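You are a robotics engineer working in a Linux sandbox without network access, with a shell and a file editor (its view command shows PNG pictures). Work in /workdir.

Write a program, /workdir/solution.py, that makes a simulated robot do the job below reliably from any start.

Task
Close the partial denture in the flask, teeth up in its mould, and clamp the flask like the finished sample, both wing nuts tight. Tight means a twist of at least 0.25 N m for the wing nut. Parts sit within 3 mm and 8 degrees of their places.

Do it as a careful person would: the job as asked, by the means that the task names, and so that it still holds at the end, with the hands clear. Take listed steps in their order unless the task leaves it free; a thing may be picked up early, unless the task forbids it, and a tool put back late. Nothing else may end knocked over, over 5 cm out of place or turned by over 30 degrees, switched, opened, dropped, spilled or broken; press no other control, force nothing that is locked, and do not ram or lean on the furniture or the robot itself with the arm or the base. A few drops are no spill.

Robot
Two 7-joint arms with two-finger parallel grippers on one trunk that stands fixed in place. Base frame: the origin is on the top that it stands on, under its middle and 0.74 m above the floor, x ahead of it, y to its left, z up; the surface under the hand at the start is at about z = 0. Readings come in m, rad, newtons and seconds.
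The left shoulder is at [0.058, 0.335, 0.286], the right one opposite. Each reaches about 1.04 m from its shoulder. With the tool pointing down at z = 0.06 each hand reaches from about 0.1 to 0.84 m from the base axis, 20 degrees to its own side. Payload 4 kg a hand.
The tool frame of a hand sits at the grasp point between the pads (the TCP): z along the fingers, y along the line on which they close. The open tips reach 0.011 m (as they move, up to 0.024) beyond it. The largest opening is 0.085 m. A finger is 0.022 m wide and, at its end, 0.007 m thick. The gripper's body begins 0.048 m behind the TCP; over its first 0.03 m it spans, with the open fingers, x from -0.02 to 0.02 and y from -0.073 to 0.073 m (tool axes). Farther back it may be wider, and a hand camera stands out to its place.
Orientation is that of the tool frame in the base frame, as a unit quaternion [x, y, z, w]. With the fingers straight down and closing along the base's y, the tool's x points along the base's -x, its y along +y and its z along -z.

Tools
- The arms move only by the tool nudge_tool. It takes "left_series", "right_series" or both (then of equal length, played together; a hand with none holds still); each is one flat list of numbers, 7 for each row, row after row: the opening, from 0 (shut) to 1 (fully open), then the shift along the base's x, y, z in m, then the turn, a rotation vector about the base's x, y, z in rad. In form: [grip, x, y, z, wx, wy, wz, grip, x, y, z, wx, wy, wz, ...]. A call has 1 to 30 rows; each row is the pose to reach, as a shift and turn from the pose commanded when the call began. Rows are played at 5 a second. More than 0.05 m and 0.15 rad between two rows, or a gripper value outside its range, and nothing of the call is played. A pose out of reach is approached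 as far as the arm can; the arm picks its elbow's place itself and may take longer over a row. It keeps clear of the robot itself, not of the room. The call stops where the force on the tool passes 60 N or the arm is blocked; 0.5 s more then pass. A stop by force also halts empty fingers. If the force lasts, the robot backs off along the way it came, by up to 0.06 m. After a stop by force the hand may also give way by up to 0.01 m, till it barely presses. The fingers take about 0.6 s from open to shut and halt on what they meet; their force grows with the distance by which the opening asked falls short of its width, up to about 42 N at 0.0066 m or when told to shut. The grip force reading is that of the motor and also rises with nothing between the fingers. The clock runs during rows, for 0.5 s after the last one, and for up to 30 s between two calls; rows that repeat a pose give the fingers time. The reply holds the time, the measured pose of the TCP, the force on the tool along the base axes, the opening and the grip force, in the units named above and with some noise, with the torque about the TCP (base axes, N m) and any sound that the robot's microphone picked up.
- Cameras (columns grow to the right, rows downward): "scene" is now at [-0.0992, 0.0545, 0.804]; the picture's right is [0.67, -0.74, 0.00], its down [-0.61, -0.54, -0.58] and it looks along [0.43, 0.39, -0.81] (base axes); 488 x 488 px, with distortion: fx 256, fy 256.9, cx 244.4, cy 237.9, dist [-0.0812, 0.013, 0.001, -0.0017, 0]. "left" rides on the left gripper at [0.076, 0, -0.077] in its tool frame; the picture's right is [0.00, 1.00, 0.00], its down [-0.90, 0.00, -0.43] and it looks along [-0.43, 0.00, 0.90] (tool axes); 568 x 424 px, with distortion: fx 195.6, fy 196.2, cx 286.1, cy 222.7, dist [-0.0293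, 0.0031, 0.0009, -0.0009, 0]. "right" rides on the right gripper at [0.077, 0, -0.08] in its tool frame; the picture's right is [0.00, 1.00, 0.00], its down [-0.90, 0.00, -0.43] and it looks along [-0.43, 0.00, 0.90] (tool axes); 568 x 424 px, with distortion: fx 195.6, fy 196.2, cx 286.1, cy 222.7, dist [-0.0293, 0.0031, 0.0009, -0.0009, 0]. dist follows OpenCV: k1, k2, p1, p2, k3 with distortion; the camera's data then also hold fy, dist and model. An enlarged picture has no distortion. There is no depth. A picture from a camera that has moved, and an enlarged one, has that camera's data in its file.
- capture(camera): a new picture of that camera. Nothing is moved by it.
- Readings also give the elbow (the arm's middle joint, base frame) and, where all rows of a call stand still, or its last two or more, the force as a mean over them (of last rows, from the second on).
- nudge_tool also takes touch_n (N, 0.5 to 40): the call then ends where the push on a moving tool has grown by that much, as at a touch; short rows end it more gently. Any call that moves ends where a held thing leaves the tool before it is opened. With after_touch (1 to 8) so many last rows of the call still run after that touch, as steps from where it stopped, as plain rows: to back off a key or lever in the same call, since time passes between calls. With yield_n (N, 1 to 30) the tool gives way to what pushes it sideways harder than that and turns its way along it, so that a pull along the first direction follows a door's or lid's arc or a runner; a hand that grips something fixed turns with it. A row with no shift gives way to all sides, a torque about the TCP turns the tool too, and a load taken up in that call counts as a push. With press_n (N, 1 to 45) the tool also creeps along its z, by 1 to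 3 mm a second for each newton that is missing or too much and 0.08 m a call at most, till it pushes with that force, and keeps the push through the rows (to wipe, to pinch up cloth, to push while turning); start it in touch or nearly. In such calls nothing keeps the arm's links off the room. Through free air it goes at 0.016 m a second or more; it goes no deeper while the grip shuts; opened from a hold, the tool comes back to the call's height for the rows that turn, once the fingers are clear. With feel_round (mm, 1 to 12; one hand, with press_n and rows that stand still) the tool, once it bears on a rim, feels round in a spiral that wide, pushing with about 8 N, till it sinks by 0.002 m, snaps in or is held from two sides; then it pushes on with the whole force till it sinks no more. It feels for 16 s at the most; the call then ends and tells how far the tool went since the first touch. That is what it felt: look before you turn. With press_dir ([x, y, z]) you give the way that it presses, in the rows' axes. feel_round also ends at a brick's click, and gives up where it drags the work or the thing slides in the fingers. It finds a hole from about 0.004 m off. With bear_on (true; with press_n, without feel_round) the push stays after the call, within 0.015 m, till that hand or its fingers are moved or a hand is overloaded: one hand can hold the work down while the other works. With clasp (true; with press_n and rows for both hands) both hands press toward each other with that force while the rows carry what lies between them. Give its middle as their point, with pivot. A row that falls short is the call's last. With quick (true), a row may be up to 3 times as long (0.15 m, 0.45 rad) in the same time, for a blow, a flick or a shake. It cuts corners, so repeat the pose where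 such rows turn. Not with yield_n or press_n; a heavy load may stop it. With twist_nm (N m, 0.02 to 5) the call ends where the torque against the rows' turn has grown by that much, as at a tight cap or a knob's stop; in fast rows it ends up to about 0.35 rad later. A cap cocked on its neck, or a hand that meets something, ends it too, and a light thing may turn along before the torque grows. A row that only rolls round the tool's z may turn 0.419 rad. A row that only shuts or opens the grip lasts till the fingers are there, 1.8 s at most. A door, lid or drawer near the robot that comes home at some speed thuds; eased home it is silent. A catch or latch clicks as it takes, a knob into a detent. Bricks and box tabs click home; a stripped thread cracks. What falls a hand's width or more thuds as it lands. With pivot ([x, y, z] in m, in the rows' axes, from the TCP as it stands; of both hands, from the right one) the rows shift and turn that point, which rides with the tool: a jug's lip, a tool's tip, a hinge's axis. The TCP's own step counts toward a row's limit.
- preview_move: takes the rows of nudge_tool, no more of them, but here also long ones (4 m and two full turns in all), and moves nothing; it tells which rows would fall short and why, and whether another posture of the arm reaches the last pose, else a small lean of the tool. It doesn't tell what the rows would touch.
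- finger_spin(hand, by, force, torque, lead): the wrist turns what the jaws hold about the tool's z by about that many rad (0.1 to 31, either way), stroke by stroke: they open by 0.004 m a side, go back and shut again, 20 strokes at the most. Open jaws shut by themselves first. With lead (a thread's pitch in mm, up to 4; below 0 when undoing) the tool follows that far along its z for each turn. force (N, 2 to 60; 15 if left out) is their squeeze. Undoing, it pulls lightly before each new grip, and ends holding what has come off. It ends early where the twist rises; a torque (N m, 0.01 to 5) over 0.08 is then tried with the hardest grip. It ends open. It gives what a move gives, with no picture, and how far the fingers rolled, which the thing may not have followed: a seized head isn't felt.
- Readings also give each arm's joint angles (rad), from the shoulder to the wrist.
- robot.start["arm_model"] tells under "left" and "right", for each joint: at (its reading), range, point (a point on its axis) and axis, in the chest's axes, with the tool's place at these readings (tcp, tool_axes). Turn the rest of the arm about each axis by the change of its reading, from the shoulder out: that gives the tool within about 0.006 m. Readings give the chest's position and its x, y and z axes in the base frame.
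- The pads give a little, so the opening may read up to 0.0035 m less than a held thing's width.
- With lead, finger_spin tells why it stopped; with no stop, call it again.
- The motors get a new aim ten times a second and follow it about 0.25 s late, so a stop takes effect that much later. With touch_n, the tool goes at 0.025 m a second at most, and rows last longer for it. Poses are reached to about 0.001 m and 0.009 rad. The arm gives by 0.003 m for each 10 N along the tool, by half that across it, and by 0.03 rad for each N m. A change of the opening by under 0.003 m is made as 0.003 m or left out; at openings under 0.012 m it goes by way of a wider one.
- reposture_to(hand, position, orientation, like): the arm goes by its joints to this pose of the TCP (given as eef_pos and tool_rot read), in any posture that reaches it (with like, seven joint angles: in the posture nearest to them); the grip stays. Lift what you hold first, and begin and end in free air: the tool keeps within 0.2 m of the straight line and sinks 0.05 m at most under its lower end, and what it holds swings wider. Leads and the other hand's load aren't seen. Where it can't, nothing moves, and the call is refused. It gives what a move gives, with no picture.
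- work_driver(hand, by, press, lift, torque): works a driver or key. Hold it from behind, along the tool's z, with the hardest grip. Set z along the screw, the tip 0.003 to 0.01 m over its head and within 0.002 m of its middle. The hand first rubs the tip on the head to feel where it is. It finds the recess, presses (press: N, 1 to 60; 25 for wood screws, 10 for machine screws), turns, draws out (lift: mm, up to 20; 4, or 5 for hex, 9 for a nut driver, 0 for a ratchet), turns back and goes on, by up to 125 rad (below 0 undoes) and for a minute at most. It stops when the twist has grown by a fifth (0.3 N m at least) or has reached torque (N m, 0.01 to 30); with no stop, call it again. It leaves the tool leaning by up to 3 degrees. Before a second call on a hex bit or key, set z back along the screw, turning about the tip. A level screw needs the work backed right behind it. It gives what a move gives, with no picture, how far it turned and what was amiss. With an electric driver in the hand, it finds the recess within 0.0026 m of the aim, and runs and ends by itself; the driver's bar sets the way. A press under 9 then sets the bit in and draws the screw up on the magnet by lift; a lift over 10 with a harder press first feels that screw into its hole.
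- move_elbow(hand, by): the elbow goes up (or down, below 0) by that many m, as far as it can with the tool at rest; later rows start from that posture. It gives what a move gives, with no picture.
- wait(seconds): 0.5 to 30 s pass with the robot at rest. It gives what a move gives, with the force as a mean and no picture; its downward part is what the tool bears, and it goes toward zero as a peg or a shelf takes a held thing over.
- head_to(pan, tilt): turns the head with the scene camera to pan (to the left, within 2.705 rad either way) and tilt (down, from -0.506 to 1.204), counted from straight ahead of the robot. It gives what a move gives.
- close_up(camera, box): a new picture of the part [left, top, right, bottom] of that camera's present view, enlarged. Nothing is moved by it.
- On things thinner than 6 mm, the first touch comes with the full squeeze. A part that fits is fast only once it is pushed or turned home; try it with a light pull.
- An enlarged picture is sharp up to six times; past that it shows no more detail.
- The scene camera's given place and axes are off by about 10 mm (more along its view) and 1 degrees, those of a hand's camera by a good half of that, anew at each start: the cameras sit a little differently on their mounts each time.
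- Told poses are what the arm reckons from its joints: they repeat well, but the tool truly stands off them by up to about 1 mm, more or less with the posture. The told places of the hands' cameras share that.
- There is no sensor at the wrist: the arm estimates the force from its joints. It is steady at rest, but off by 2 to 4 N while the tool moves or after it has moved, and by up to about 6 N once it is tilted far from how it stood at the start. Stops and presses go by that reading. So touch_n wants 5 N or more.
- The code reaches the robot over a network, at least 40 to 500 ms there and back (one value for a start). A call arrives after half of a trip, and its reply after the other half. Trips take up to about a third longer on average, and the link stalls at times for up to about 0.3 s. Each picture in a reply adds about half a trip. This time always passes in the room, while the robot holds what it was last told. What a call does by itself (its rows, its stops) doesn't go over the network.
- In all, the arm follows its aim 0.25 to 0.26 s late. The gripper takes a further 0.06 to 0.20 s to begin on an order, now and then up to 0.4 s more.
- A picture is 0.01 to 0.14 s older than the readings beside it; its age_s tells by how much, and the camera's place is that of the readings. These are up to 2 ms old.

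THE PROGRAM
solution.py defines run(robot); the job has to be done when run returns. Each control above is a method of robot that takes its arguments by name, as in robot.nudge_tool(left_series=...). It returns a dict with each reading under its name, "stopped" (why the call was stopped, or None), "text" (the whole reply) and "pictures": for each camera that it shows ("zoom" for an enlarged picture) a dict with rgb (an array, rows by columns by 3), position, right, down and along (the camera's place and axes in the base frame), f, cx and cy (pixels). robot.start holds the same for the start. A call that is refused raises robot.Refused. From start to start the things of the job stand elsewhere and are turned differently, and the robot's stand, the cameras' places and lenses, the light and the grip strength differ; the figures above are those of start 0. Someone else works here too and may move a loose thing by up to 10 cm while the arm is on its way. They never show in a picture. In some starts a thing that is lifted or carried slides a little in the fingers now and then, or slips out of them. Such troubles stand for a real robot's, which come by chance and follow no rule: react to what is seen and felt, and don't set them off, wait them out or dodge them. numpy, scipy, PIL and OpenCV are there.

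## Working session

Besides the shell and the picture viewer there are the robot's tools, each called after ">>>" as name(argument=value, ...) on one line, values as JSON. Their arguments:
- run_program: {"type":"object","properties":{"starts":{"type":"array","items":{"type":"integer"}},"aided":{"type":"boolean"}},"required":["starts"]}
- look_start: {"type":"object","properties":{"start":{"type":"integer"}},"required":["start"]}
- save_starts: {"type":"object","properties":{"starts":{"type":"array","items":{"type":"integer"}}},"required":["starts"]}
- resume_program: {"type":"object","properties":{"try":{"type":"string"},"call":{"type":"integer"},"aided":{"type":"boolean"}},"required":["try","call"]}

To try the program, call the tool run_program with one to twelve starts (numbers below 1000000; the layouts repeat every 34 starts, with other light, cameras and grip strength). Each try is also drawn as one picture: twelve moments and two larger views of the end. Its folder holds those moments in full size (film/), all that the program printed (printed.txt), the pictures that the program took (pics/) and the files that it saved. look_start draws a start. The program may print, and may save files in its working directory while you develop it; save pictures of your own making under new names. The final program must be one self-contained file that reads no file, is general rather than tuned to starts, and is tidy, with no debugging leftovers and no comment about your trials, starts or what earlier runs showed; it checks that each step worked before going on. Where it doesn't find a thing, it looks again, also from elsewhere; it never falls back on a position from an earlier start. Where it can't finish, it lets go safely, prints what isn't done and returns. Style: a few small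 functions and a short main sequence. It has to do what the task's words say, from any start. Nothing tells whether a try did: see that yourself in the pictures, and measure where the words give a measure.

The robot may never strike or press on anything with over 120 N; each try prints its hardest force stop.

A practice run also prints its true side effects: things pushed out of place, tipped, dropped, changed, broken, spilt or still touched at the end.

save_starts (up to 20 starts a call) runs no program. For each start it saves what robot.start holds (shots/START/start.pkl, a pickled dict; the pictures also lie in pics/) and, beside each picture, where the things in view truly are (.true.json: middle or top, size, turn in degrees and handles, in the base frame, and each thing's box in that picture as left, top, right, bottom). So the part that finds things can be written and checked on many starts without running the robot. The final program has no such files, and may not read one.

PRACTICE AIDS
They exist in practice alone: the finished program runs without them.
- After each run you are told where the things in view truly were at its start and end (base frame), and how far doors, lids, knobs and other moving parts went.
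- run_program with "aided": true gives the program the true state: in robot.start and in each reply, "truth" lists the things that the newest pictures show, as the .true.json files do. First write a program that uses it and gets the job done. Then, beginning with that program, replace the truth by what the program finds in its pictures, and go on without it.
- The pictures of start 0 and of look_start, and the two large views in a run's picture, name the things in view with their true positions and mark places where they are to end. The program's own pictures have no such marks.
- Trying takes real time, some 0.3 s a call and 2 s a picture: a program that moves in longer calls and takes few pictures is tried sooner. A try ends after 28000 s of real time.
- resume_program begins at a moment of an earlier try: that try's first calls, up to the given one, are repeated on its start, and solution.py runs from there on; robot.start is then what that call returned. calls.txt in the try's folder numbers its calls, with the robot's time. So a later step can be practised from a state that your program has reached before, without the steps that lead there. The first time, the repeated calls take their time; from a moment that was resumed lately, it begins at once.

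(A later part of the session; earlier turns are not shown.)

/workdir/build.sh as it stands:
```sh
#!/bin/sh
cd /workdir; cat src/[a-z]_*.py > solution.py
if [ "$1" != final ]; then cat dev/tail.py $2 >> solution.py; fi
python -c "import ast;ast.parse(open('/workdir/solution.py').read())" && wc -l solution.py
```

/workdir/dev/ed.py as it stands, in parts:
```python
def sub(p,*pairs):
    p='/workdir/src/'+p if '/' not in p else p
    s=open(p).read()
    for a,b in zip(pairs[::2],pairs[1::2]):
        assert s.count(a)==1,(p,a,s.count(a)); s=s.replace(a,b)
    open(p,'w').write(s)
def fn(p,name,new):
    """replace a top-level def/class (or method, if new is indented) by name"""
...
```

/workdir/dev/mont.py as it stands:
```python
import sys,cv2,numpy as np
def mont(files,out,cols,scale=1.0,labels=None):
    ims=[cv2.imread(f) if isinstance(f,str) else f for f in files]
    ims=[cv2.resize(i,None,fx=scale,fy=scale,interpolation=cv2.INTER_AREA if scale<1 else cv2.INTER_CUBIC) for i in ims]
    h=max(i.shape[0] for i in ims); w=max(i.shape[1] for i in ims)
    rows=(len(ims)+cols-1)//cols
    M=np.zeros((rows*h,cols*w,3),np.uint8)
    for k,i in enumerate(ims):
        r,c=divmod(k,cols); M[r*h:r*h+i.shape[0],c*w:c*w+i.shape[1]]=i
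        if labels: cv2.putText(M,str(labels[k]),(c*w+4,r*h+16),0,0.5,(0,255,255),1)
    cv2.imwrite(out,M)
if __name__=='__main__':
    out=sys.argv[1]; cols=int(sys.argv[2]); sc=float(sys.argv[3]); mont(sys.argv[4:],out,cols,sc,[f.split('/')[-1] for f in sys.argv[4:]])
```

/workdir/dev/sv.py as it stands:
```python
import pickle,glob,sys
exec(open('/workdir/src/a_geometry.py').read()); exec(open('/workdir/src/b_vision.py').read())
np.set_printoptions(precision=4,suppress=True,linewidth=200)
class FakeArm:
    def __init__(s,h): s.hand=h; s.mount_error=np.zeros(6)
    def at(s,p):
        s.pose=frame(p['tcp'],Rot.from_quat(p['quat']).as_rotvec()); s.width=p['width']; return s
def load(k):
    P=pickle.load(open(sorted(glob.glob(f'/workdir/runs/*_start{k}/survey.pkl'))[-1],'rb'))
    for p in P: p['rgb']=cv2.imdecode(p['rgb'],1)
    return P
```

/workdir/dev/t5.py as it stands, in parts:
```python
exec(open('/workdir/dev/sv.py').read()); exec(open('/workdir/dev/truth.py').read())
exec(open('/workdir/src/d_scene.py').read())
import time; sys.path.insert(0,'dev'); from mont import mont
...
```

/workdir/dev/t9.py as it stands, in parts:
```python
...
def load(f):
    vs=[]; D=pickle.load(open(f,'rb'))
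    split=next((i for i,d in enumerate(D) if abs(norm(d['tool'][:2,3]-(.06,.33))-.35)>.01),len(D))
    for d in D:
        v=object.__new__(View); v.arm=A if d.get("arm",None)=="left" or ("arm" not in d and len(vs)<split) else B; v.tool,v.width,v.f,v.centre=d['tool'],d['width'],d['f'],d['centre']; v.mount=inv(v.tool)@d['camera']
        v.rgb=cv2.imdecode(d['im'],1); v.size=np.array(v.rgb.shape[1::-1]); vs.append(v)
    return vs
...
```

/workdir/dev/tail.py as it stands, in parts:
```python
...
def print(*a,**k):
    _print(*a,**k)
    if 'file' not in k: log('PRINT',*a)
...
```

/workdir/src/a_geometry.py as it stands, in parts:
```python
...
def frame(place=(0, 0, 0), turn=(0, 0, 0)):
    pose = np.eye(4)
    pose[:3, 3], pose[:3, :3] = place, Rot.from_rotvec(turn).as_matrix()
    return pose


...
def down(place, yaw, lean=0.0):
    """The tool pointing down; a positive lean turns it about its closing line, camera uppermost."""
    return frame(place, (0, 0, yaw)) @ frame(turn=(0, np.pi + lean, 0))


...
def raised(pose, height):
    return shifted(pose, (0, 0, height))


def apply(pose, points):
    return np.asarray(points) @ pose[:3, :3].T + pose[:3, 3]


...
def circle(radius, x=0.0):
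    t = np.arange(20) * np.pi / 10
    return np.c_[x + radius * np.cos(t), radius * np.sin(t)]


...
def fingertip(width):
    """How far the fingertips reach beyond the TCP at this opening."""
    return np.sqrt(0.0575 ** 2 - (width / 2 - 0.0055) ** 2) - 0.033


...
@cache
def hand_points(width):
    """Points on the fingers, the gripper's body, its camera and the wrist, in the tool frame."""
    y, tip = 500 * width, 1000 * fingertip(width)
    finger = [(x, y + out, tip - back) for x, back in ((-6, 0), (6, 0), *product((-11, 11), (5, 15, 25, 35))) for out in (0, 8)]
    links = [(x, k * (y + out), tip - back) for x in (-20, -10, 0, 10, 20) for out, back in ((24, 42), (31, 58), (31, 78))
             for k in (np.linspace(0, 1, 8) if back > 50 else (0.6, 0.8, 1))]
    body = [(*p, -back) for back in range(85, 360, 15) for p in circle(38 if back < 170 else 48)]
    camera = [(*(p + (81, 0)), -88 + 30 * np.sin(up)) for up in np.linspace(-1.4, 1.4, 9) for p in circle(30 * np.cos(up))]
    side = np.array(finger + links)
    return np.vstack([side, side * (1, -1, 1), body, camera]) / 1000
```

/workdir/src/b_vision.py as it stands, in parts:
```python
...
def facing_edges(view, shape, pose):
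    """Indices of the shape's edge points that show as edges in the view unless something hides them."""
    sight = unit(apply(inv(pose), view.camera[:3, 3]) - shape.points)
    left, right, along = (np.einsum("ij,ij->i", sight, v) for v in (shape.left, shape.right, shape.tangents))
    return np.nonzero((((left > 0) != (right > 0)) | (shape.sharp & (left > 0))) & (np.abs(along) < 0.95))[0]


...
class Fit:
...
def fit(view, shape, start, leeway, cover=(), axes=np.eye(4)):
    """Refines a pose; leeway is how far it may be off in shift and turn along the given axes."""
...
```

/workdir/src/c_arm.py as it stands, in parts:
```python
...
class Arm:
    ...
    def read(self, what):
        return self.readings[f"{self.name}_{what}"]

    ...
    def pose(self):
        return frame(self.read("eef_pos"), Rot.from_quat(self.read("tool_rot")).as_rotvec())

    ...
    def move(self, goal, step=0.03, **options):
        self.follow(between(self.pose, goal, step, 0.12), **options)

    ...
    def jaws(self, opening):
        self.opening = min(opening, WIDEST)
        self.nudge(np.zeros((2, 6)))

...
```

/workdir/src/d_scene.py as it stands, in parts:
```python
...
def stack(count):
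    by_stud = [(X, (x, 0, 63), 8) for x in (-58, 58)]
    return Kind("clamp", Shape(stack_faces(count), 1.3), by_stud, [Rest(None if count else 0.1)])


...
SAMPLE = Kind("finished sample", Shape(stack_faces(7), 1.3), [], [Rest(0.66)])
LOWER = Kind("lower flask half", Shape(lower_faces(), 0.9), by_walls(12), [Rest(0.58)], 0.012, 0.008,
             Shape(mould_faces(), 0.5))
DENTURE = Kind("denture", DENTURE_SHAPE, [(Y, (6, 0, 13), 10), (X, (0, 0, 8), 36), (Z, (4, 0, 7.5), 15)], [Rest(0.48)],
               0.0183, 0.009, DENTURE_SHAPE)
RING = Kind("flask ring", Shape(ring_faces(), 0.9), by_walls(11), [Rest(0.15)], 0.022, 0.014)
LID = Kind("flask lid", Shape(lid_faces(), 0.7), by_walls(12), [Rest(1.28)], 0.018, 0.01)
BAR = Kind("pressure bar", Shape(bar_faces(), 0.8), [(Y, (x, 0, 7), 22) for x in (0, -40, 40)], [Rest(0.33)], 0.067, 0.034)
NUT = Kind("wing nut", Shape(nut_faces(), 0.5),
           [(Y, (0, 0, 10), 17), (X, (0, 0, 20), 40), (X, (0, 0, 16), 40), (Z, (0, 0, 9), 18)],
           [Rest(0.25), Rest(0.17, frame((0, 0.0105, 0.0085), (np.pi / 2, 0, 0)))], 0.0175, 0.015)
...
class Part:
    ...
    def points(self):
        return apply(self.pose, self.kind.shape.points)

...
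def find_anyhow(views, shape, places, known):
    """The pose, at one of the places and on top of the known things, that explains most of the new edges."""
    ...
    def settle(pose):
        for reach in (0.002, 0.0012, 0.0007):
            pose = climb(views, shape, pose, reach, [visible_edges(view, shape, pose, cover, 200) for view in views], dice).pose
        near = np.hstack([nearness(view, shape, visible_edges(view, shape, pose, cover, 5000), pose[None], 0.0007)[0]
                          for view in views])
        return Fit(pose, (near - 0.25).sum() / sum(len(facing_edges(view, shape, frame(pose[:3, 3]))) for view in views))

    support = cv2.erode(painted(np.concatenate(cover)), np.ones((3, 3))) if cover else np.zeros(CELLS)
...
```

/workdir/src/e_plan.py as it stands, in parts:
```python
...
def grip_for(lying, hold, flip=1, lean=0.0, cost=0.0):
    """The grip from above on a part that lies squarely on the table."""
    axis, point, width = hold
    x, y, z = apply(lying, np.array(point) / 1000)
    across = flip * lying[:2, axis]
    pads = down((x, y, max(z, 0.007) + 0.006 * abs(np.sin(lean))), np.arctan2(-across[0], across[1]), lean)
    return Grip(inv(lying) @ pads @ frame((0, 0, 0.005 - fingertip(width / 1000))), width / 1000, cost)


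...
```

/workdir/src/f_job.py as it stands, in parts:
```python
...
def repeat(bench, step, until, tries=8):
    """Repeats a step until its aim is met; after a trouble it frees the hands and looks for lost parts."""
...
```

View /tmp/m.png

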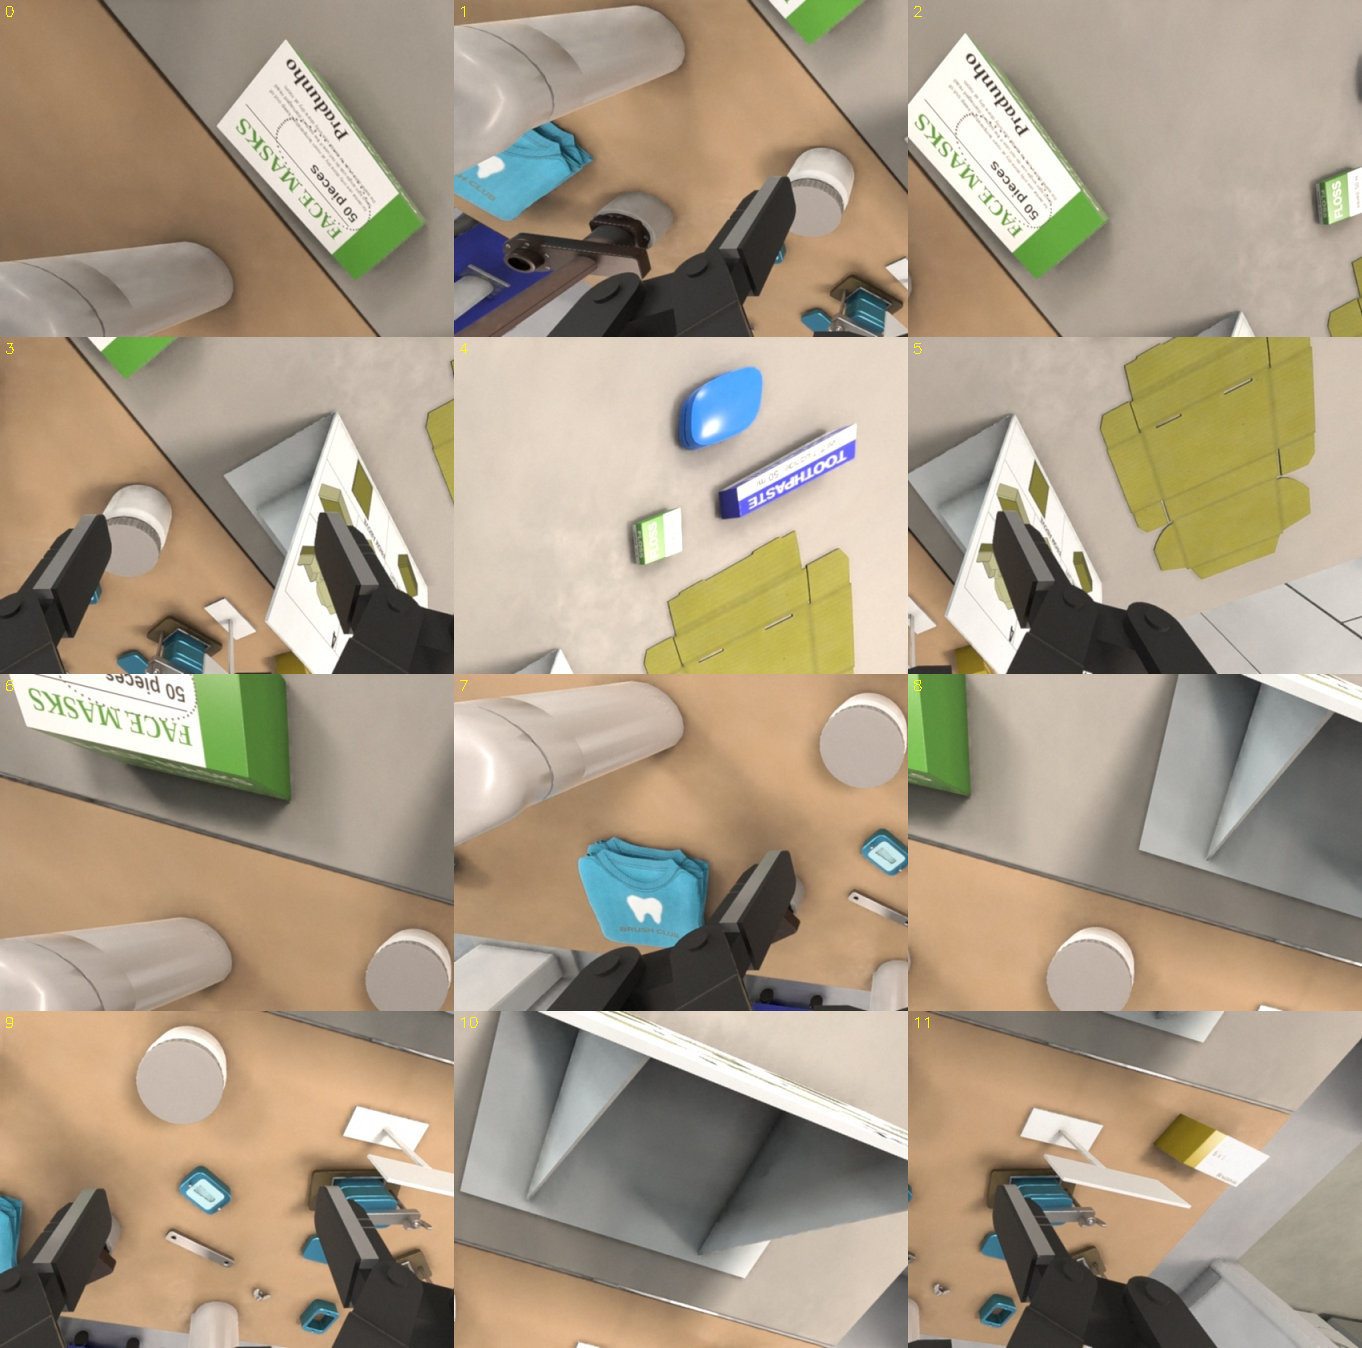

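```bash
cd /workdir && python - <<'E'
import pickle,cv2,numpy as np
np.set_printoptions(precision=3,suppress=True)
V=pickle.load(open('runs/031_start9/views1.pkl','rb'))
def ray(i,u,v):
    d=V[i]; r=d['camera'][:3,:3]@np.r_[(np.array([u,v])-d['centre'])/d['f'],1]; return d['camera'][:3,3],r
o,a=ray(10,245,10); _,b=ray(10,567,150); n=np.cross(a,b)
for uv in ((419,95),(335,360)):
    p,r=ray(3,*uv); t=(o-p)@n/(r@n); print(p+t*r)
for i,uv in ((10,(10,228)),(10,(362,333)),(10,(50,275)),(10,(470,400))):
    p,r=ray(i,*uv); print('base',p-r*p[2]/r[2])
E
cat dev/truth.py | head -30; grep -l "teal box" -r runs/*/ 2>/dev/null | head
```

```text
[0.562 0.39  0.021]
[0.463 0.287 0.272]
base [0.436 0.249 0.   ]
base [ 0.733 -0.044  0.   ]
base [0.451 0.19  0.   ]
base [ 0.841 -0.201  0.   ]
import re,ast,numpy as np
def layouts():
    L={}
    for line in open('/workdir/dev/layouts.txt'):
        if line.startswith('---'): k=int(line.split()[1]); L[k]=[]; continue
        m=re.match(r'\s+(.*?) (\[.*?\]) (\[.*?\]) (\S+) (\S+) (\[.*?\])',line)
        L[k].append(dict(name=m[1],centre=np.array(eval(m[2])),size=eval(m[3]),yaw=float(m[4]),tilt=float(m[5])))
    return L
SHORT={'flask clamp':'clamp','lower flask half':'lower','partial denture':'denture','flask ring':'ring','flask lid':'lid','pressure bar':'bar','wing nut':'nut'}
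```

```bash
cd /workdir && python - <<'E'
import gzip,pickle,numpy as np,glob
np.set_printoptions(precision=4,suppress=True,linewidth=200)
from scipy.spatial.transform import Rotation as Rot
for c in (545,555,564,573,582,594,606):
    root,memo,rd,n=pickle.load(gzip.open(f'runs/031_start25/state{c}.pkl'))
    r=rd[0]; print(c,r['t'],np.array(r['left_eef_pos']),Rot.from_quat(r['left_tool_rot']).as_euler('ZYX',degrees=True).round(1),r['left_wrist_force'],r['left_width'])
E
sed -n 545,556p runs/031_start25/calls.txt; ls runs/031_start25/film; python dev/mont.py /tmp/m.png 3 0.9 runs/031_start25/o032.jpg runs/031_start25/o037.jpg runs/031_start25/film/11*
```

```text
545 1207.3 [0.284  0.5614 0.1712] [  -6.8    0.1 -179.8] [0.5, -1.0, -1.1] 0.0495
555 1226.7 [0.1301 0.5553 0.0799] [-169.5  -28.3  179.7] [-1.4, -2.0, -1.6] 0.0647
564 1239.5 [0.1295 0.5568 0.0821] [-169.8  -28.9  179.8] [-0.7, -1.2, -2.4] 0.0647
573 1251.9 [0.1307 0.558  0.0868] [-170.1  -30.  -179.8] [-0.6, -2.9, -2.7] 0.0647
582 1264.6 [0.1288 0.5567 0.0816] [-170.2  -29.   179.8] [-0.5, -0.3, -2.0] 0.0647
594 1281.8 [0.1331 0.5572 0.0734] [-169.9  -32.   179.9] [-0.2, -1.2, -2.5] 0.0121
606 1299.1 [0.1201 0.5542 0.0777] [-174.9  -29.9  179.7] [-0.2, -1.0, -2.1] 0.0121
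545 1207.3 s nudge_tool
546 1208.6 s preview_move
547 1209.2 s preview_move
548 1209.8 s preview_move
549 1214.8 s nudge_tool
550 1218.4 s nudge_tool
551 1218.8 s close_up
552 1220.9 s nudge_tool
553 1223.5 s nudge_tool
554 1225.1 s nudge_tool
555 1226.7 s nudge_tool
556 1228.0 s preview_move
00_0s.png
01_37s.png
02_73s.png
03_133s.png
04_185s.png
05_286s.png
06_378s.png
07_543s.png
08_786s.png
09_988s.png
10_1153s.png
11_1339s.png
```

View /tmp/m.png

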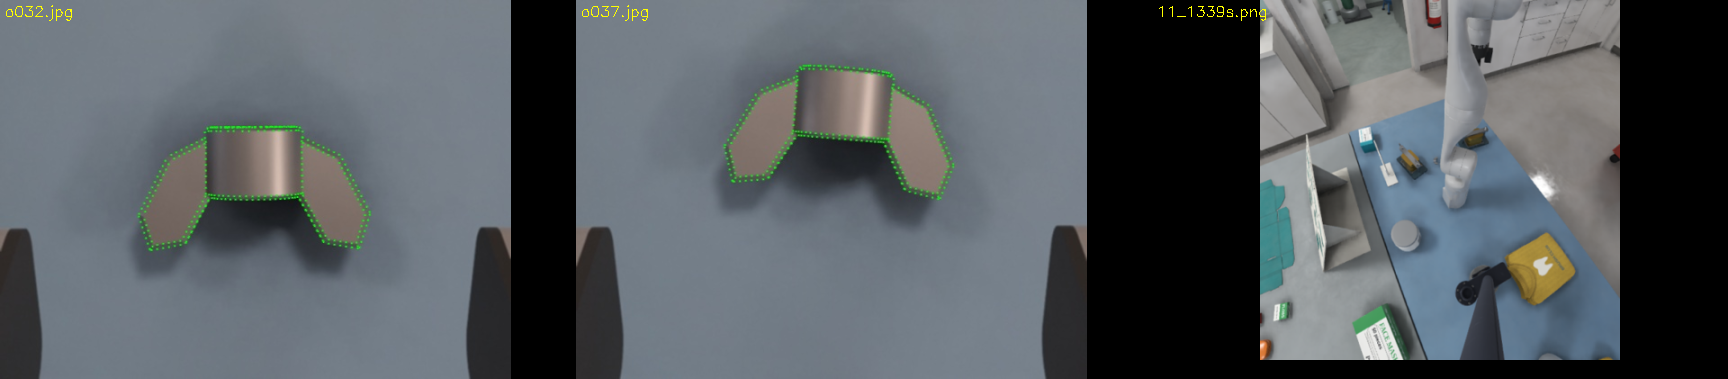

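```bash
cd /workdir && cat > dev/x_hand.py <<'E'

def run(robot):
    arm=Arm(robot,'right'); robot.head_to(pan=0,tilt=0.6)
    arm.move(raised(arm.pose,.05))
    for i,(yaw,lean) in enumerate(((-np.pi/2,.55),(0,.55),(np.pi/2,.55))):
        T=frame((0.42,0.0,0.36),(0,-lean,0))@down((0,0,0),yaw); arm.jaws(.052); arm.move(T)
        p=robot.capture(camera='scene')['pictures']['scene']
        ax=np.array([p['right'],p['down'],p['along']]); q=(apply(arm.pose,[(0,0,-.13)])-p['position'])@ax.T; c=(p['cx'],p['cy'])+p['f']*q[0,:2]/q[0,2]
        z=robot.close_up(camera='scene',box=[float(v) for v in (*(c-110),*(c+110))])['pictures']['zoom']
        pickle.dump((z,arm.pose),open(f'hand{i}.pkl','wb'))
E
./build.sh dev dev/x_hand.py
```

```text
1828 solution.py
```

>>> run_program(starts=[0], aided=true)

```text
start 0: the program ran to its end; ended at 19 s after 14 calls; force stops 0; side effects: none; picture: runs/032_start0/film.png
truly, at the start (base frame, m): flask clamp middle [0.429, 0.599, 0.047], turned 1.0 degrees; lower flask half middle [0.467, 0.446, 0.016], turned 173.0 degrees; partial denture middle [0.223, 0.511, 0.008], turned -144.0 degrees; flask ring middle [0.246, 0.714, 0.012], turned -63.0 degrees; flask lid middle [0.338, 0.425, 0.008], turned 58.0 degrees; pressure bar middle [0.211, 0.355, 0.005], turned 92.0 degrees; wing nut middle [0.254, 0.597, 0.009], turned 69.0 degrees; wing nut middle [0.353, 0.73, 0.009], turned 139.0 degrees; folded yellow t-shirt middle [0.352, -0.105, 0.031], turned 91.0 degrees; folded yellow t-shirt middle [0.349, -0.109, 0.01], turned 89.0 degrees; finished sample middle [0.104, 0.52, 0.049], turned 105.0 degrees
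truly, at the end (base frame, m): flask clamp middle [0.429, 0.599, 0.047], turned 1.0 degrees; lower flask half middle [0.467, 0.446, 0.016], turned 173.0 degrees; partial denture middle [0.223, 0.511, 0.008], turned -144.0 degrees; flask ring middle [0.246, 0.714, 0.012], turned -63.0 degrees; flask lid middle [0.338, 0.425, 0.008], turned 58.0 degrees; pressure bar middle [0.211, 0.355, 0.005], turned 92.0 degrees; wing nut middle [0.254, 0.597, 0.009], turned 69.0 degrees; wing nut middle [0.353, 0.73, 0.009], turned 139.0 degrees; folded yellow t-shirt middle [0.352, -0.105, 0.031], turned 91.0 degrees; folded yellow t-shirt middle [0.349, -0.109, 0.01], turned 89.0 degrees; finished sample middle [0.104, 0.52, 0.049], turned 105.0 degrees
```

```bash
cd /workdir && cat > dev/t18.py <<'E'
import pickle,glob,sys
sys.path.insert(0,'dev'); from mont import mont
exec(open('src/a_geometry.py').read())
ims=[]
for i in range(3):
    z,T=pickle.load(open(f'runs/032_start0/hand{i}.pkl','rb')); im=cv2.resize(z['rgb'][:,:,::-1],None,fx=1.3,fy=1.3,interpolation=cv2.INTER_CUBIC)
    ax=np.array([z['right'],z['down'],z['along']]); q=(apply(T,hand_points(.052))-z['position'])@ax.T; p=1.3*((z['cx'],z['cy'])+z['f']*q[:,:2]/q[:,2:])
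    im=(255*(im/255)**.7).astype(np.uint8)
    for u in p: cv2.circle(im,tuple(np.round(u*8).astype(int)),6,(0,0,255),-1,cv2.LINE_AA,3)
    ims.append(im)
mont(ims,'/tmp/m.png',3)
E
python dev/t18.py
```

```text
(no output)
```

View /tmp/m.png

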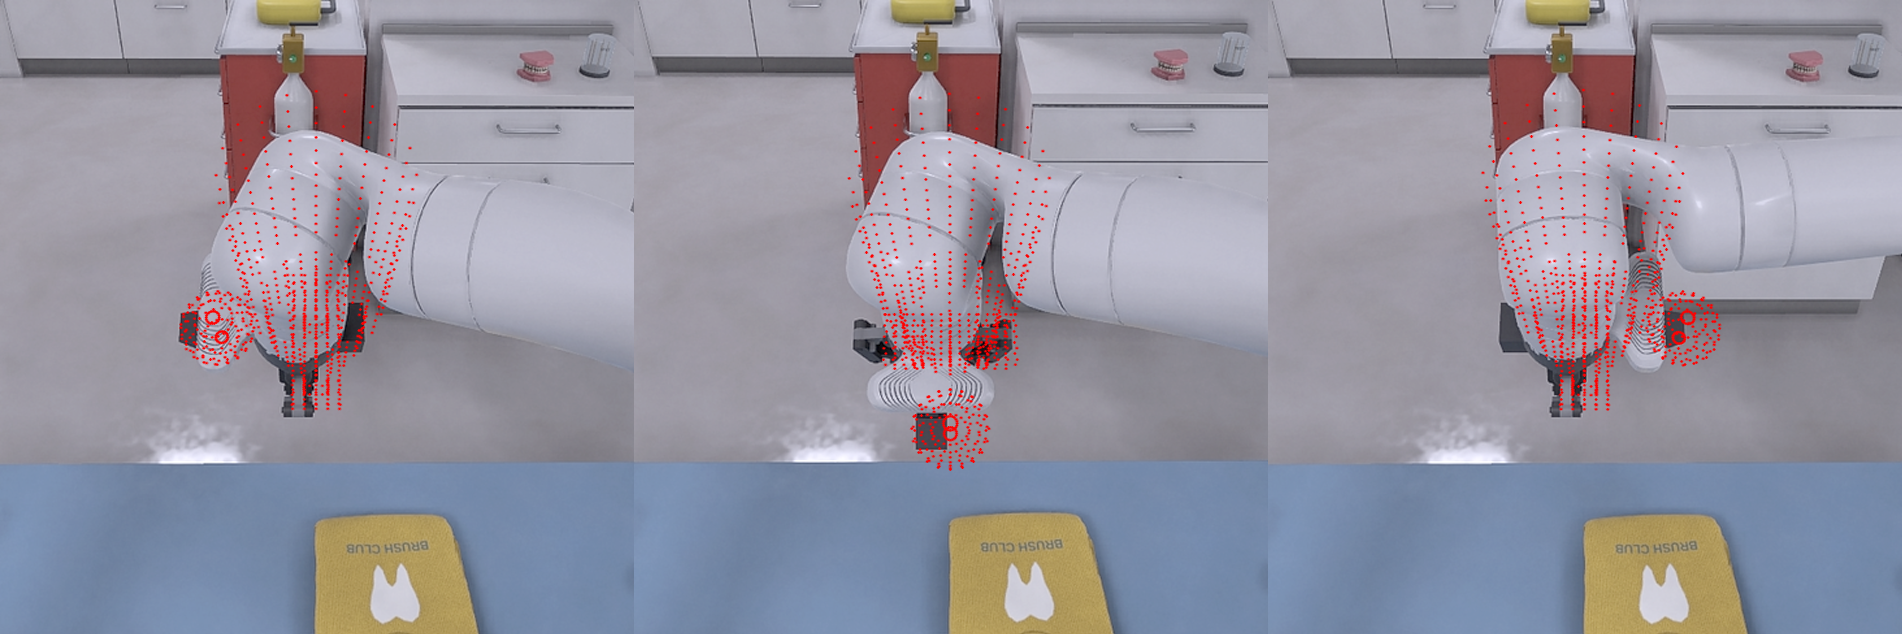

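```bash
cd /workdir && sed -i 's/T=frame((0.42,0.0,0.36),(0,-lean,0))/T=frame((0.30,0.0,0.33),(0,lean,0))/; s/c-110/c-80/; s/c+110/c+80/' dev/x_hand.py && ./build.sh dev dev/x_hand.py && sed -i 's/032_start0/033_start0/' dev/t18.py
```

```text
1828 solution.py
```

>>> run_program(starts=[0], aided=true)

```text
start 0: the program ran to its end; ended at 18 s after 14 calls; force stops 0; side effects: none; picture: runs/033_start0/film.png
truly, at the start (base frame, m): flask clamp middle [0.429, 0.599, 0.047], turned 1.0 degrees; lower flask half middle [0.467, 0.446, 0.016], turned 173.0 degrees; partial denture middle [0.223, 0.511, 0.008], turned -144.0 degrees; flask ring middle [0.246, 0.714, 0.012], turned -63.0 degrees; flask lid middle [0.338, 0.425, 0.008], turned 58.0 degrees; pressure bar middle [0.211, 0.355, 0.005], turned 92.0 degrees; wing nut middle [0.254, 0.597, 0.009], turned 69.0 degrees; wing nut middle [0.353, 0.73, 0.009], turned 139.0 degrees; folded yellow t-shirt middle [0.352, -0.105, 0.031], turned 91.0 degrees; folded yellow t-shirt middle [0.349, -0.109, 0.01], turned 89.0 degrees; finished sample middle [0.104, 0.52, 0.049], turned 105.0 degrees
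truly, at the end (base frame, m): flask clamp middle [0.429, 0.599, 0.047], turned 1.0 degrees; lower flask half middle [0.467, 0.446, 0.016], turned 173.0 degrees; partial denture middle [0.223, 0.511, 0.008], turned -144.0 degrees; flask ring middle [0.246, 0.714, 0.012], turned -63.0 degrees; flask lid middle [0.338, 0.425, 0.008], turned 58.0 degrees; pressure bar middle [0.211, 0.355, 0.005], turned 92.0 degrees; wing nut middle [0.254, 0.597, 0.009], turned 69.0 degrees; wing nut middle [0.353, 0.73, 0.009], turned 139.0 degrees; folded yellow t-shirt middle [0.352, -0.105, 0.031], turned 91.0 degrees; folded yellow t-shirt middle [0.349, -0.109, 0.01], turned 89.0 degrees; finished sample middle [0.104, 0.52, 0.049], turned 105.0 degrees
```

```bash
cd /workdir && python dev/t18.py
```

```text
(no output)
```

View /tmp/m.png

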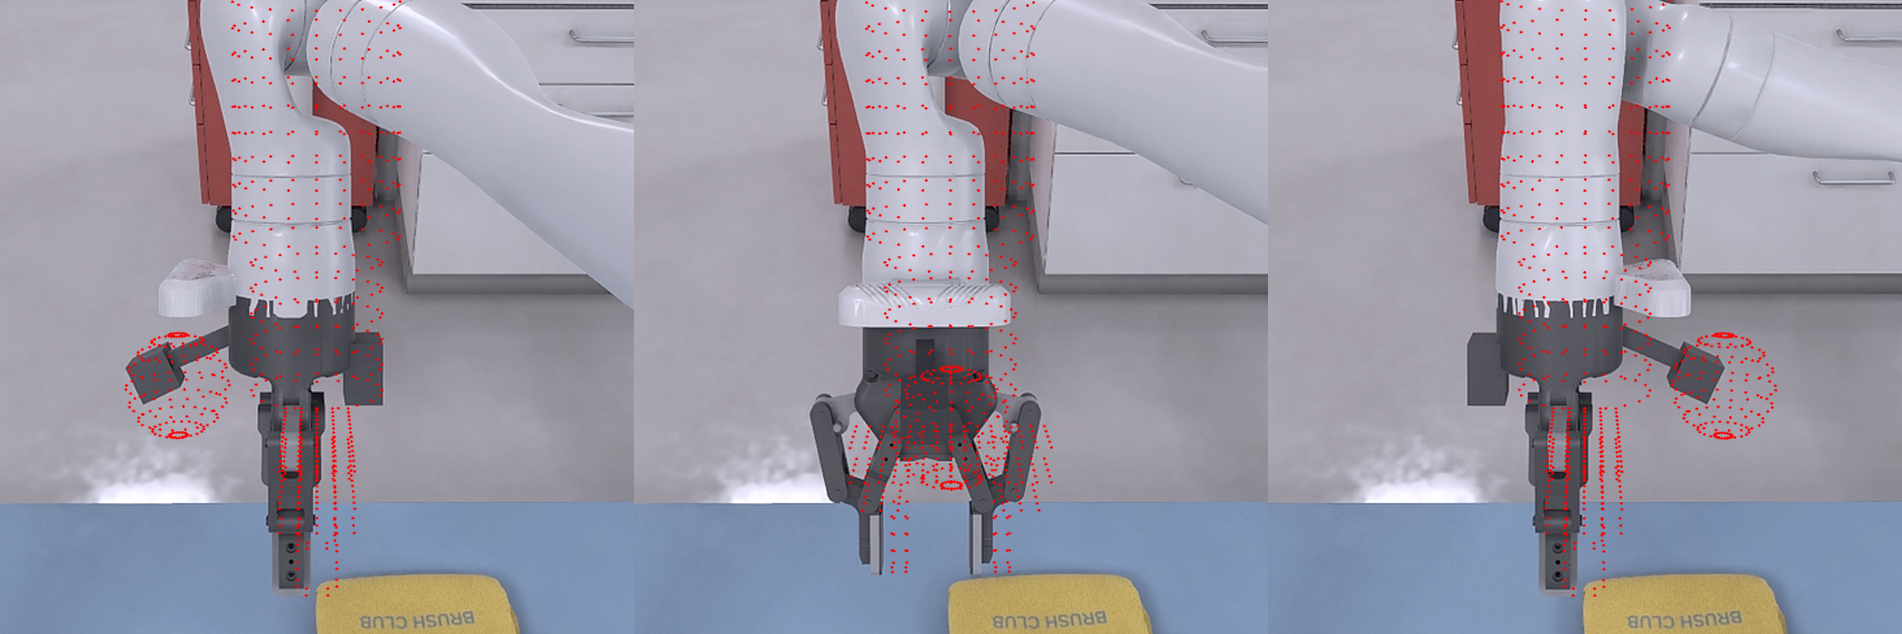

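```bash
cd /workdir && cat > dev/t19.py <<'E'
# offline close search on saved views, true and with the true place masked: t19.py runs/.../anyN.pkl ...
exec(open('/workdir/dev/t9.py').read().split('def load')[0])
KINDS={k.name:k for k in (LOWER,DENTURE,RING,LID,BAR,NUT,SAMPLE,stack(0))}
def load_any(f):
    name,places,known,truth,D=pickle.load(open(f,'rb')); vs=[]
    for d in D:
        v=object.__new__(View); v.arm=A; v.tool,v.width,v.f,v.centre=d['tool'],d['width'],d['f'],d['centre']; v.mount=inv(v.tool)@d['camera']
        v.rgb=cv2.imdecode(d['im'],1); v.size=np.array(v.rgb.shape[1::-1]); vs.append(v)
    return KINDS[name],places,[Part(KINDS[n],pose=p) for n,p in known],truth,vs
if __name__=='__main__':
  for f in sys.argv[1:]:
    kind,places,known,truth,vs=load_any(f); sh=kind.shape; c=[t for t in truth if kind.name in t['name']]; out=f[5:]+' '+kind.name[-7:]
    tr=min(c,key=lambda t:norm(places.mean(0)-t['centre'][:2])) if c else dict(centre=(9,9,9),tilt=-1)
    for P in (places,places[norm(places-tr['centre'][:2],axis=1)>.07]):
        if not len(P): continue
        r=find_anyhow(vs,sh,P,known); cover=[k.mesh for k in known]
        fs=[fit(v,sh,r.pose,(.002,)*3+(.03,)*3,cover).score for v in vs]
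        out+=f" | {r.score:.2f} fit {np.mean(fs):.2f} min {min(fs):.2f} d {norm(apply(r.pose,(sh.points.min(0)+sh.points.max(0))/2)-tr['centre'])*1e3:.0f}"
    print(out,flush=True)
E
export OMP_NUM_THREADS=1 OPENBLAS_NUM_THREADS=1
(python dev/t19.py runs/031_start0/any[1-6].pkl runs/031_start9/any[1,2,6].pkl > /tmp/a1.txt 2>&1 &
python dev/t19.py runs/031_start25/any[1,3,5,6,8].pkl runs/031_start9/any[7,8].pkl > /tmp/a2.txt 2>&1 ; wait); cat /tmp/a1.txt /tmp/a2.txt
```

```text
031_start0/any1.pkl sk half | 0.18 fit 0.70 min 0.68 d 3 | 0.01 fit 0.35 min 0.00 d 119
031_start0/any2.pkl denture | 0.12 fit 0.56 min 0.44 d 3 | 0.00 fit 0.26 min 0.23 d 132
031_start0/any3.pkl sk ring | -0.02 fit 0.23 min 0.13 d 253 | -0.02 fit 0.23 min 0.13 d 253
031_start0/any4.pkl sk ring | 0.21 fit 0.65 min 0.61 d 3 | -0.04 fit 0.18 min 0.09 d 66
031_start0/any5.pkl sk ring | 0.21 fit 0.64 min 0.63 d 3 | -0.02 fit 0.12 min 0.00 d 190
031_start0/any6.pkl ask lid | 0.03 fit 0.63 min 0.60 d 2 | 0.00 fit 0.22 min 0.13 d 101
031_start9/any1.pkl sk half | 0.17 fit 0.73 min 0.69 d 0 | -0.01 fit 0.23 min 0.19 d 67
031_start9/any2.pkl sk half | 0.20 fit 0.72 min 0.69 d 1 | -0.01 fit 0.45 min 0.30 d 121
031_start9/any6.pkl denture | 0.23 fit 0.68 min 0.64 d 1 | 0.00 fit 0.31 min 0.24 d 104
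031_start25/any1.pkl sk half | 0.43 fit 0.73 min 0.68 d 0 | -0.03 fit 0.21 min 0.15 d 222
031_start25/any3.pkl denture | 0.19 fit 0.65 min 0.61 d 1 | 0.03 fit 0.45 min 0.33 d 83
031_start25/any5.pkl sk ring | 0.13 fit 0.69 min 0.66 d 1 | 0.01 fit 0.27 min 0.23 d 87
031_start25/any6.pkl ask lid | 0.45 fit 0.69 min 0.66 d 0 | -0.06 fit 0.03 min 0.00 d 221
031_start25/any8.pkl ure bar | 0.43 fit 0.79 min 0.71 d 1 | 0.43 fit 0.79 min 0.71 d 1
031_start9/any7.pkl sk ring | 0.37 fit 0.70 min 0.64 d 1 | -0.06 fit 0.21 min 0.14 d 58
031_start9/any8.pkl ask lid | 0.11 fit 0.68 min 0.63 d 1 | 0.06 fit 0.28 min 0.24 d 101
```

```bash
cd /workdir && python dev/mont.py /tmp/m.png 1 0.85 runs/031_start0/any6.jpg runs/031_start0/any3.jpg; cat dev/t16.py; cat dev/ed.py; cat dev/t7.py | head -30
```

```text
import pickle,glob
exec(''.join(open(f).read() for f in sorted(glob.glob('/workdir/src/[a-e]_*.py'))))
for k in (NUT,DENTURE,LID,RING,LOWER):
    for turn in ((90,0,0),(0,90,0),(180,0,0)):
        L=attitude(k.shape,frame(turn=np.radians(turn))); G=tipping_grips(k,L); f=lambda T:round(np.degrees(np.arctan2(T[2,0],-T[2,2])))
        print(k.name,turn,len(G),[(round(g.width*1e3),f(L@g.pose),f(tipping(k,L,g)@g.pose),round((tipping(k,L,g)@g.pose)[2,3]*1e3),round(g.cost,1)) for g in G[:5]])
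def sub(p,*pairs):
    p='/workdir/src/'+p if '/' not in p else p
    s=open(p).read()
    for a,b in zip(pairs[::2],pairs[1::2]):
        assert s.count(a)==1,(p,a,s.count(a)); s=s.replace(a,b)
    open(p,'w').write(s)
def fn(p,name,new):
    """replace a top-level def/class (or method, if new is indented) by name"""
    import re
    p='/workdir/src/'+p if '/' not in p else p
    s=open(p).read(); ind=re.match(' *',new.lstrip('\n')).group() if new.strip() else ''
    m=re.search(r'^(?:%s@.*\n)*%s(?:def|class) %s\b.*\n(?:(?:%s .*)?\n)*'%(ind,ind,name,ind),s,re.M); assert m,name
    tail=m.group()[len(m.group().rstrip('\n')):]
    open(p,'w').write(s[:m.start()]+(new.strip('\n')+tail if new.strip() else '')+s[m.end():])
# offline planning on the true layouts, without previews
exec(open('/workdir/dev/sv.py').read()); exec(open('/workdir/dev/truth.py').read())
for f in ('c_arm','d_scene','e_plan'): exec(open(f'/workdir/src/{f}.py').read())
import time,types
make_way=lambda *a:None; L=layouts(); Arm.reaches=lambda s,*p:True
def setup(k,robot=None):
    robot=robot or types.SimpleNamespace(start=pickle.load(open(f'/workdir/shots/{k}/start.pkl','rb'))); b=Bench(robot); fam=1 if k in(8,9,13,17) else 2 if k in (20,23,27,30) else 0
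    ref={0:5,1:9,2:20}[fam]; S=[t for t in L[k] if t['name']=='finished sample']; sh=np.zeros(3)
    if fam==0: t0=[t for t in L[k] if 'shirt' in t['name']]; sh=(S[0]['centre']-(.104,.52,.049)) if S else t0[0]['centre']-(.352,-.105,.031); sh[2]=0
    H,table=pickle.load(open(f'/workdir/dev/map{fam}.pkl','rb')); roll=lambda A:np.roll(A,tuple(np.round(sh[:2]/CELL).astype(int)),(0,1)); b.others,b.table=roll(H),roll(table)
    for t in L[k]:
        n=SHORT.get(t['name'])
        if n:
            p=next(p for p in b.parts if n in p.kind.name and not p.seen); p.pose=flat(*t['centre'][:2],np.radians(t['yaw']))@p.kind.rests[n=='nut'].pose; p.seen=True
    t=S[0] if S else dict(centre=np.array((.104,.52,0))+sh,yaw=105); b.sample.pose=flat(*t['centre'][:2],np.radians(t['yaw'])); b.sample.seen=True
    return b
if __name__=='__main__':
  if sys.argv[1]=='maps':
    for fam,k in enumerate((0,13,20)):
        A=load(k); V=[]
        for h in ('left','right'):
            a=FakeArm(h); PV=[View(a.at(p),p) for p in A if p['tag'][0]=='finger' and p['hand']==h][:2]
            if PV: find_mount(a,PV); V+=[View(a.at(p),p) for p in A if p['tag'][0]=='station' and p['hand']==h]
        H=carve(V); parts=[Part(k) for k in (stack(0),SAMPLE,LOWER,RING,LID,BAR,DENTURE,NUT,NUT)]; identify(V,H,parts,[]); table,O=obstacles(H,parts); pickle.dump((O,table),open(f'dev/map{fam}.pkl','wb'))
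    sys.exit()
  for k in map(int,sys.argv[1:]):
    b=setup(k); t=time.time(); choose_worker(b); out=[]
    for p in b.parts:
        for i in range(4):
            if p.seated or (p is b.clamp and can_work(b.room([p]),b.worker,p.pose)): break
```

View /tmp/m.png

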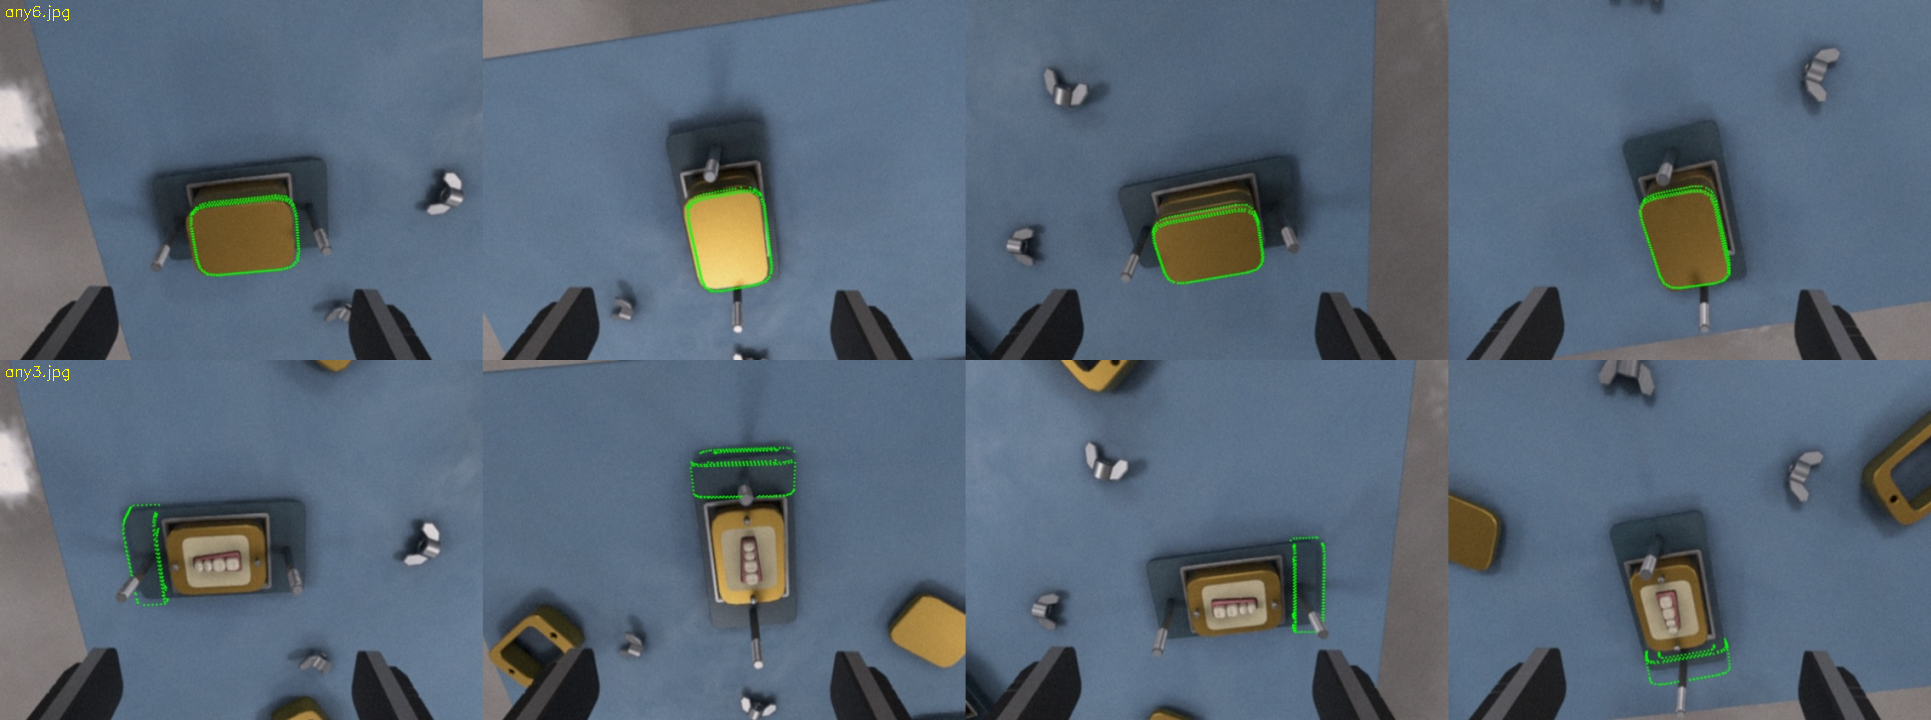

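```bash
cd /workdir && cp -r src src_bak6 && python - <<'E'
exec(open('dev/ed.py').read())
fn('a_geometry.py','hand_points','''
@cache
def hand_points(width):
    """Points on the fingers, the gripper's body, what is mounted on it and the wrist, in the tool frame."""
    y, tip = 500 * width, 1000 * fingertip(width)
    finger = [(x, y + out, tip - back) for x, back in ((-6, 0), (6, 0), *product((-11, 11), (5, 15, 25, 35))) for out in (0, 8)]
    links = [(x, k * (y + out), tip - back) for x in (-20, -10, 0, 10, 20) for out, back in ((24, 42), (31, 58), (31, 78))
             for k in (np.linspace(0, 1, 8) if back > 50 else (0.6, 0.8, 1))]
    body = [(*p, -back) for back in range(85, 360, 15) for p in circle(38 if back < 170 else 48)]
    camera = [(*(p + (81, 0)), -88 + 30 * np.sin(up)) for up in np.linspace(-1.4, 1.4, 9) for p in circle(30 * np.cos(up))]
    boxes = [*product((-32, -43, -55), (5, 16), range(-122, -76, 15)), *product((50, 63, 77), range(0, 50, 12), (-128, -158))]
    side = np.array(finger + links + boxes)
    return np.vstack([side, side * (1, -1, 1), body, camera]) / 1000
''')
sub('d_scene.py','(X, (0, 0, 20), 40), (X, (0, 0, 16), 40), ','(X, (0, 0, 16.5), 40), ',
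'''        return Fit(pose, (near - 0.25).sum() / sum(len(facing_edges(view, shape, frame(pose[:3, 3]))) for view in views))
''','''        new = (near - 0.25).sum() / sum(len(facing_edges(view, shape, frame(pose[:3, 3]))) for view in views)
        return Fit(pose, new + np.mean([fit(view, shape, pose, np.repeat((0.002, 0.03), 3), cover).score for view in views]))
''')
sub('e_plan.py','''    pads = down((x, y, max(z, 0.007) + 0.006 * abs(np.sin(lean))), np.arctan2(-across[0], across[1]), lean)
''','''    lowest = 0.002 + max(0.005 * np.cos(lean) + 0.006 * abs(np.sin(lean)), 0.011 * abs(np.sin(lean)))
    pads = down((x, y, max(z, lowest)), np.arctan2(-across[0], across[1]), lean)
''')
E
python dev/t16.py; python dev/mont.py /tmp/m.png 3 0.9 runs/031_start25/o025.jpg runs/031_start25/o026.jpg runs/031_start25/o028.jpg
```

```text
wing nut (90, 0, 0) 5 [(40, -20, 50, 30, np.float64(1.1)), (40, 45, -25, 35, np.float64(0.8)), (40, 60, -10, 37, np.float64(0.5)), (40, -40, 30, 34, np.float64(0.7)), (40, 30, -40, 32, np.float64(1.8))]
wing nut (0, 90, 0) 5 [(17, -20, 50, 25, np.float64(1.2)), (17, 45, -25, 30, np.float64(0.8)), (17, 60, -10, 31, np.float64(0.6)), (17, -40, 30, 29, np.float64(0.8)), (17, 30, -40, 27, np.float64(1.9))]
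wing nut (180, 0, 0) 0 []
denture (90, 0, 0) 5 [(36, -20, 50, 22, np.float64(1.2)), (36, 45, -25, 27, np.float64(0.9)), (36, 60, -10, 29, np.float64(0.6)), (36, -40, 30, 26, np.float64(0.8)), (36, 30, -40, 24, np.float64(1.9))]
denture (0, 90, 0) 5 [(10, -20, 50, 29, np.float64(1.1)), (10, 45, -25, 34, np.float64(0.8)), (10, 60, -10, 35, np.float64(0.5)), (10, -40, 30, 33, np.float64(0.7)), (10, 30, -40, 31, np.float64(1.8))]
denture (180, 0, 0) 0 []
flask lid (90, 0, 0) 16 [(78, -20, 50, 31, np.float64(1.1)), (78, -20, 50, 24, np.float64(1.2)), (78, -20, 50, 24, np.float64(1.2)), (78, 45, -25, 34, np.float64(0.8)), (78, 0, 70, 29, np.float64(1.6))]
flask lid (0, 90, 0) 16 [(56, -20, 50, 40, np.float64(0.9)), (56, 45, -25, 44, np.float64(0.6)), (56, 60, -10, 45, np.float64(0.4)), (56, -20, 50, 29, np.float64(1.1)), (56, 0, 70, 36, np.float64(1.5))]
flask lid (180, 0, 0) 8 [(56, -40, 75, 58, np.float64(1.3)), (56, -40, 75, 58, np.float64(1.3)), (56, -40, 75, 38, np.float64(1.6)), (56, -40, 75, 38, np.float64(1.6)), (78, -40, 75, 37, np.float64(1.6))]
flask ring (90, 0, 0) 16 [(78, -20, 50, 33, np.float64(1.1)), (78, -20, 50, 25, np.float64(1.2)), (78, -20, 50, 25, np.float64(1.2)), (78, 45, -25, 35, np.float64(0.8)), (78, 0, 70, 30, np.float64(1.6))]
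flask ring (0, 90, 0) 17 [(56, -20, 50, 44, np.float64(0.9)), (56, 45, -25, 48, np.float64(0.6)), (56, 60, -10, 49, np.float64(0.3)), (56, -20, 50, 33, np.float64(1.1)), (56, 0, 70, 39, np.float64(1.4))]
flask ring (180, 0, 0) 10 [(56, -40, 75, 64, np.float64(1.2)), (56, -40, 75, 64, np.float64(1.2)), (56, -40, 75, 43, np.float64(1.5)), (56, -40, 75, 43, np.float64(1.5)), (78, -40, 75, 43, np.float64(1.5))]
lower flask half (90, 0, 0) 16 [(78, -20, 50, 34, np.float64(1.0)), (78, -20, 50, 26, np.float64(1.2)), (78, -20, 50, 26, np.float64(1.2)), (78, 45, -25, 36, np.float64(0.7)), (78, 0, 70, 31, np.float64(1.6))]
lower flask half (0, 90, 0) 17 [(56, -20, 50, 45, np.float64(0.9)), (56, 45, -25, 49, np.float64(0.5)), (56, 60, -10, 50, np.float64(0.3)), (56, -20, 50, 34, np.float64(1.0)), (56, 0, 70, 40, np.float64(1.4))]
lower flask half (180, 0, 0) 10 [(56, -40, 75, 65, np.float64(1.2)), (56, -40, 75, 65, np.float64(1.2)), (78, -40, 75, 44, np.float64(1.5)), (78, -40, 75, 44, np.float64(1.5)), (56, -40, 75, 44, np.float64(1.5))]
```

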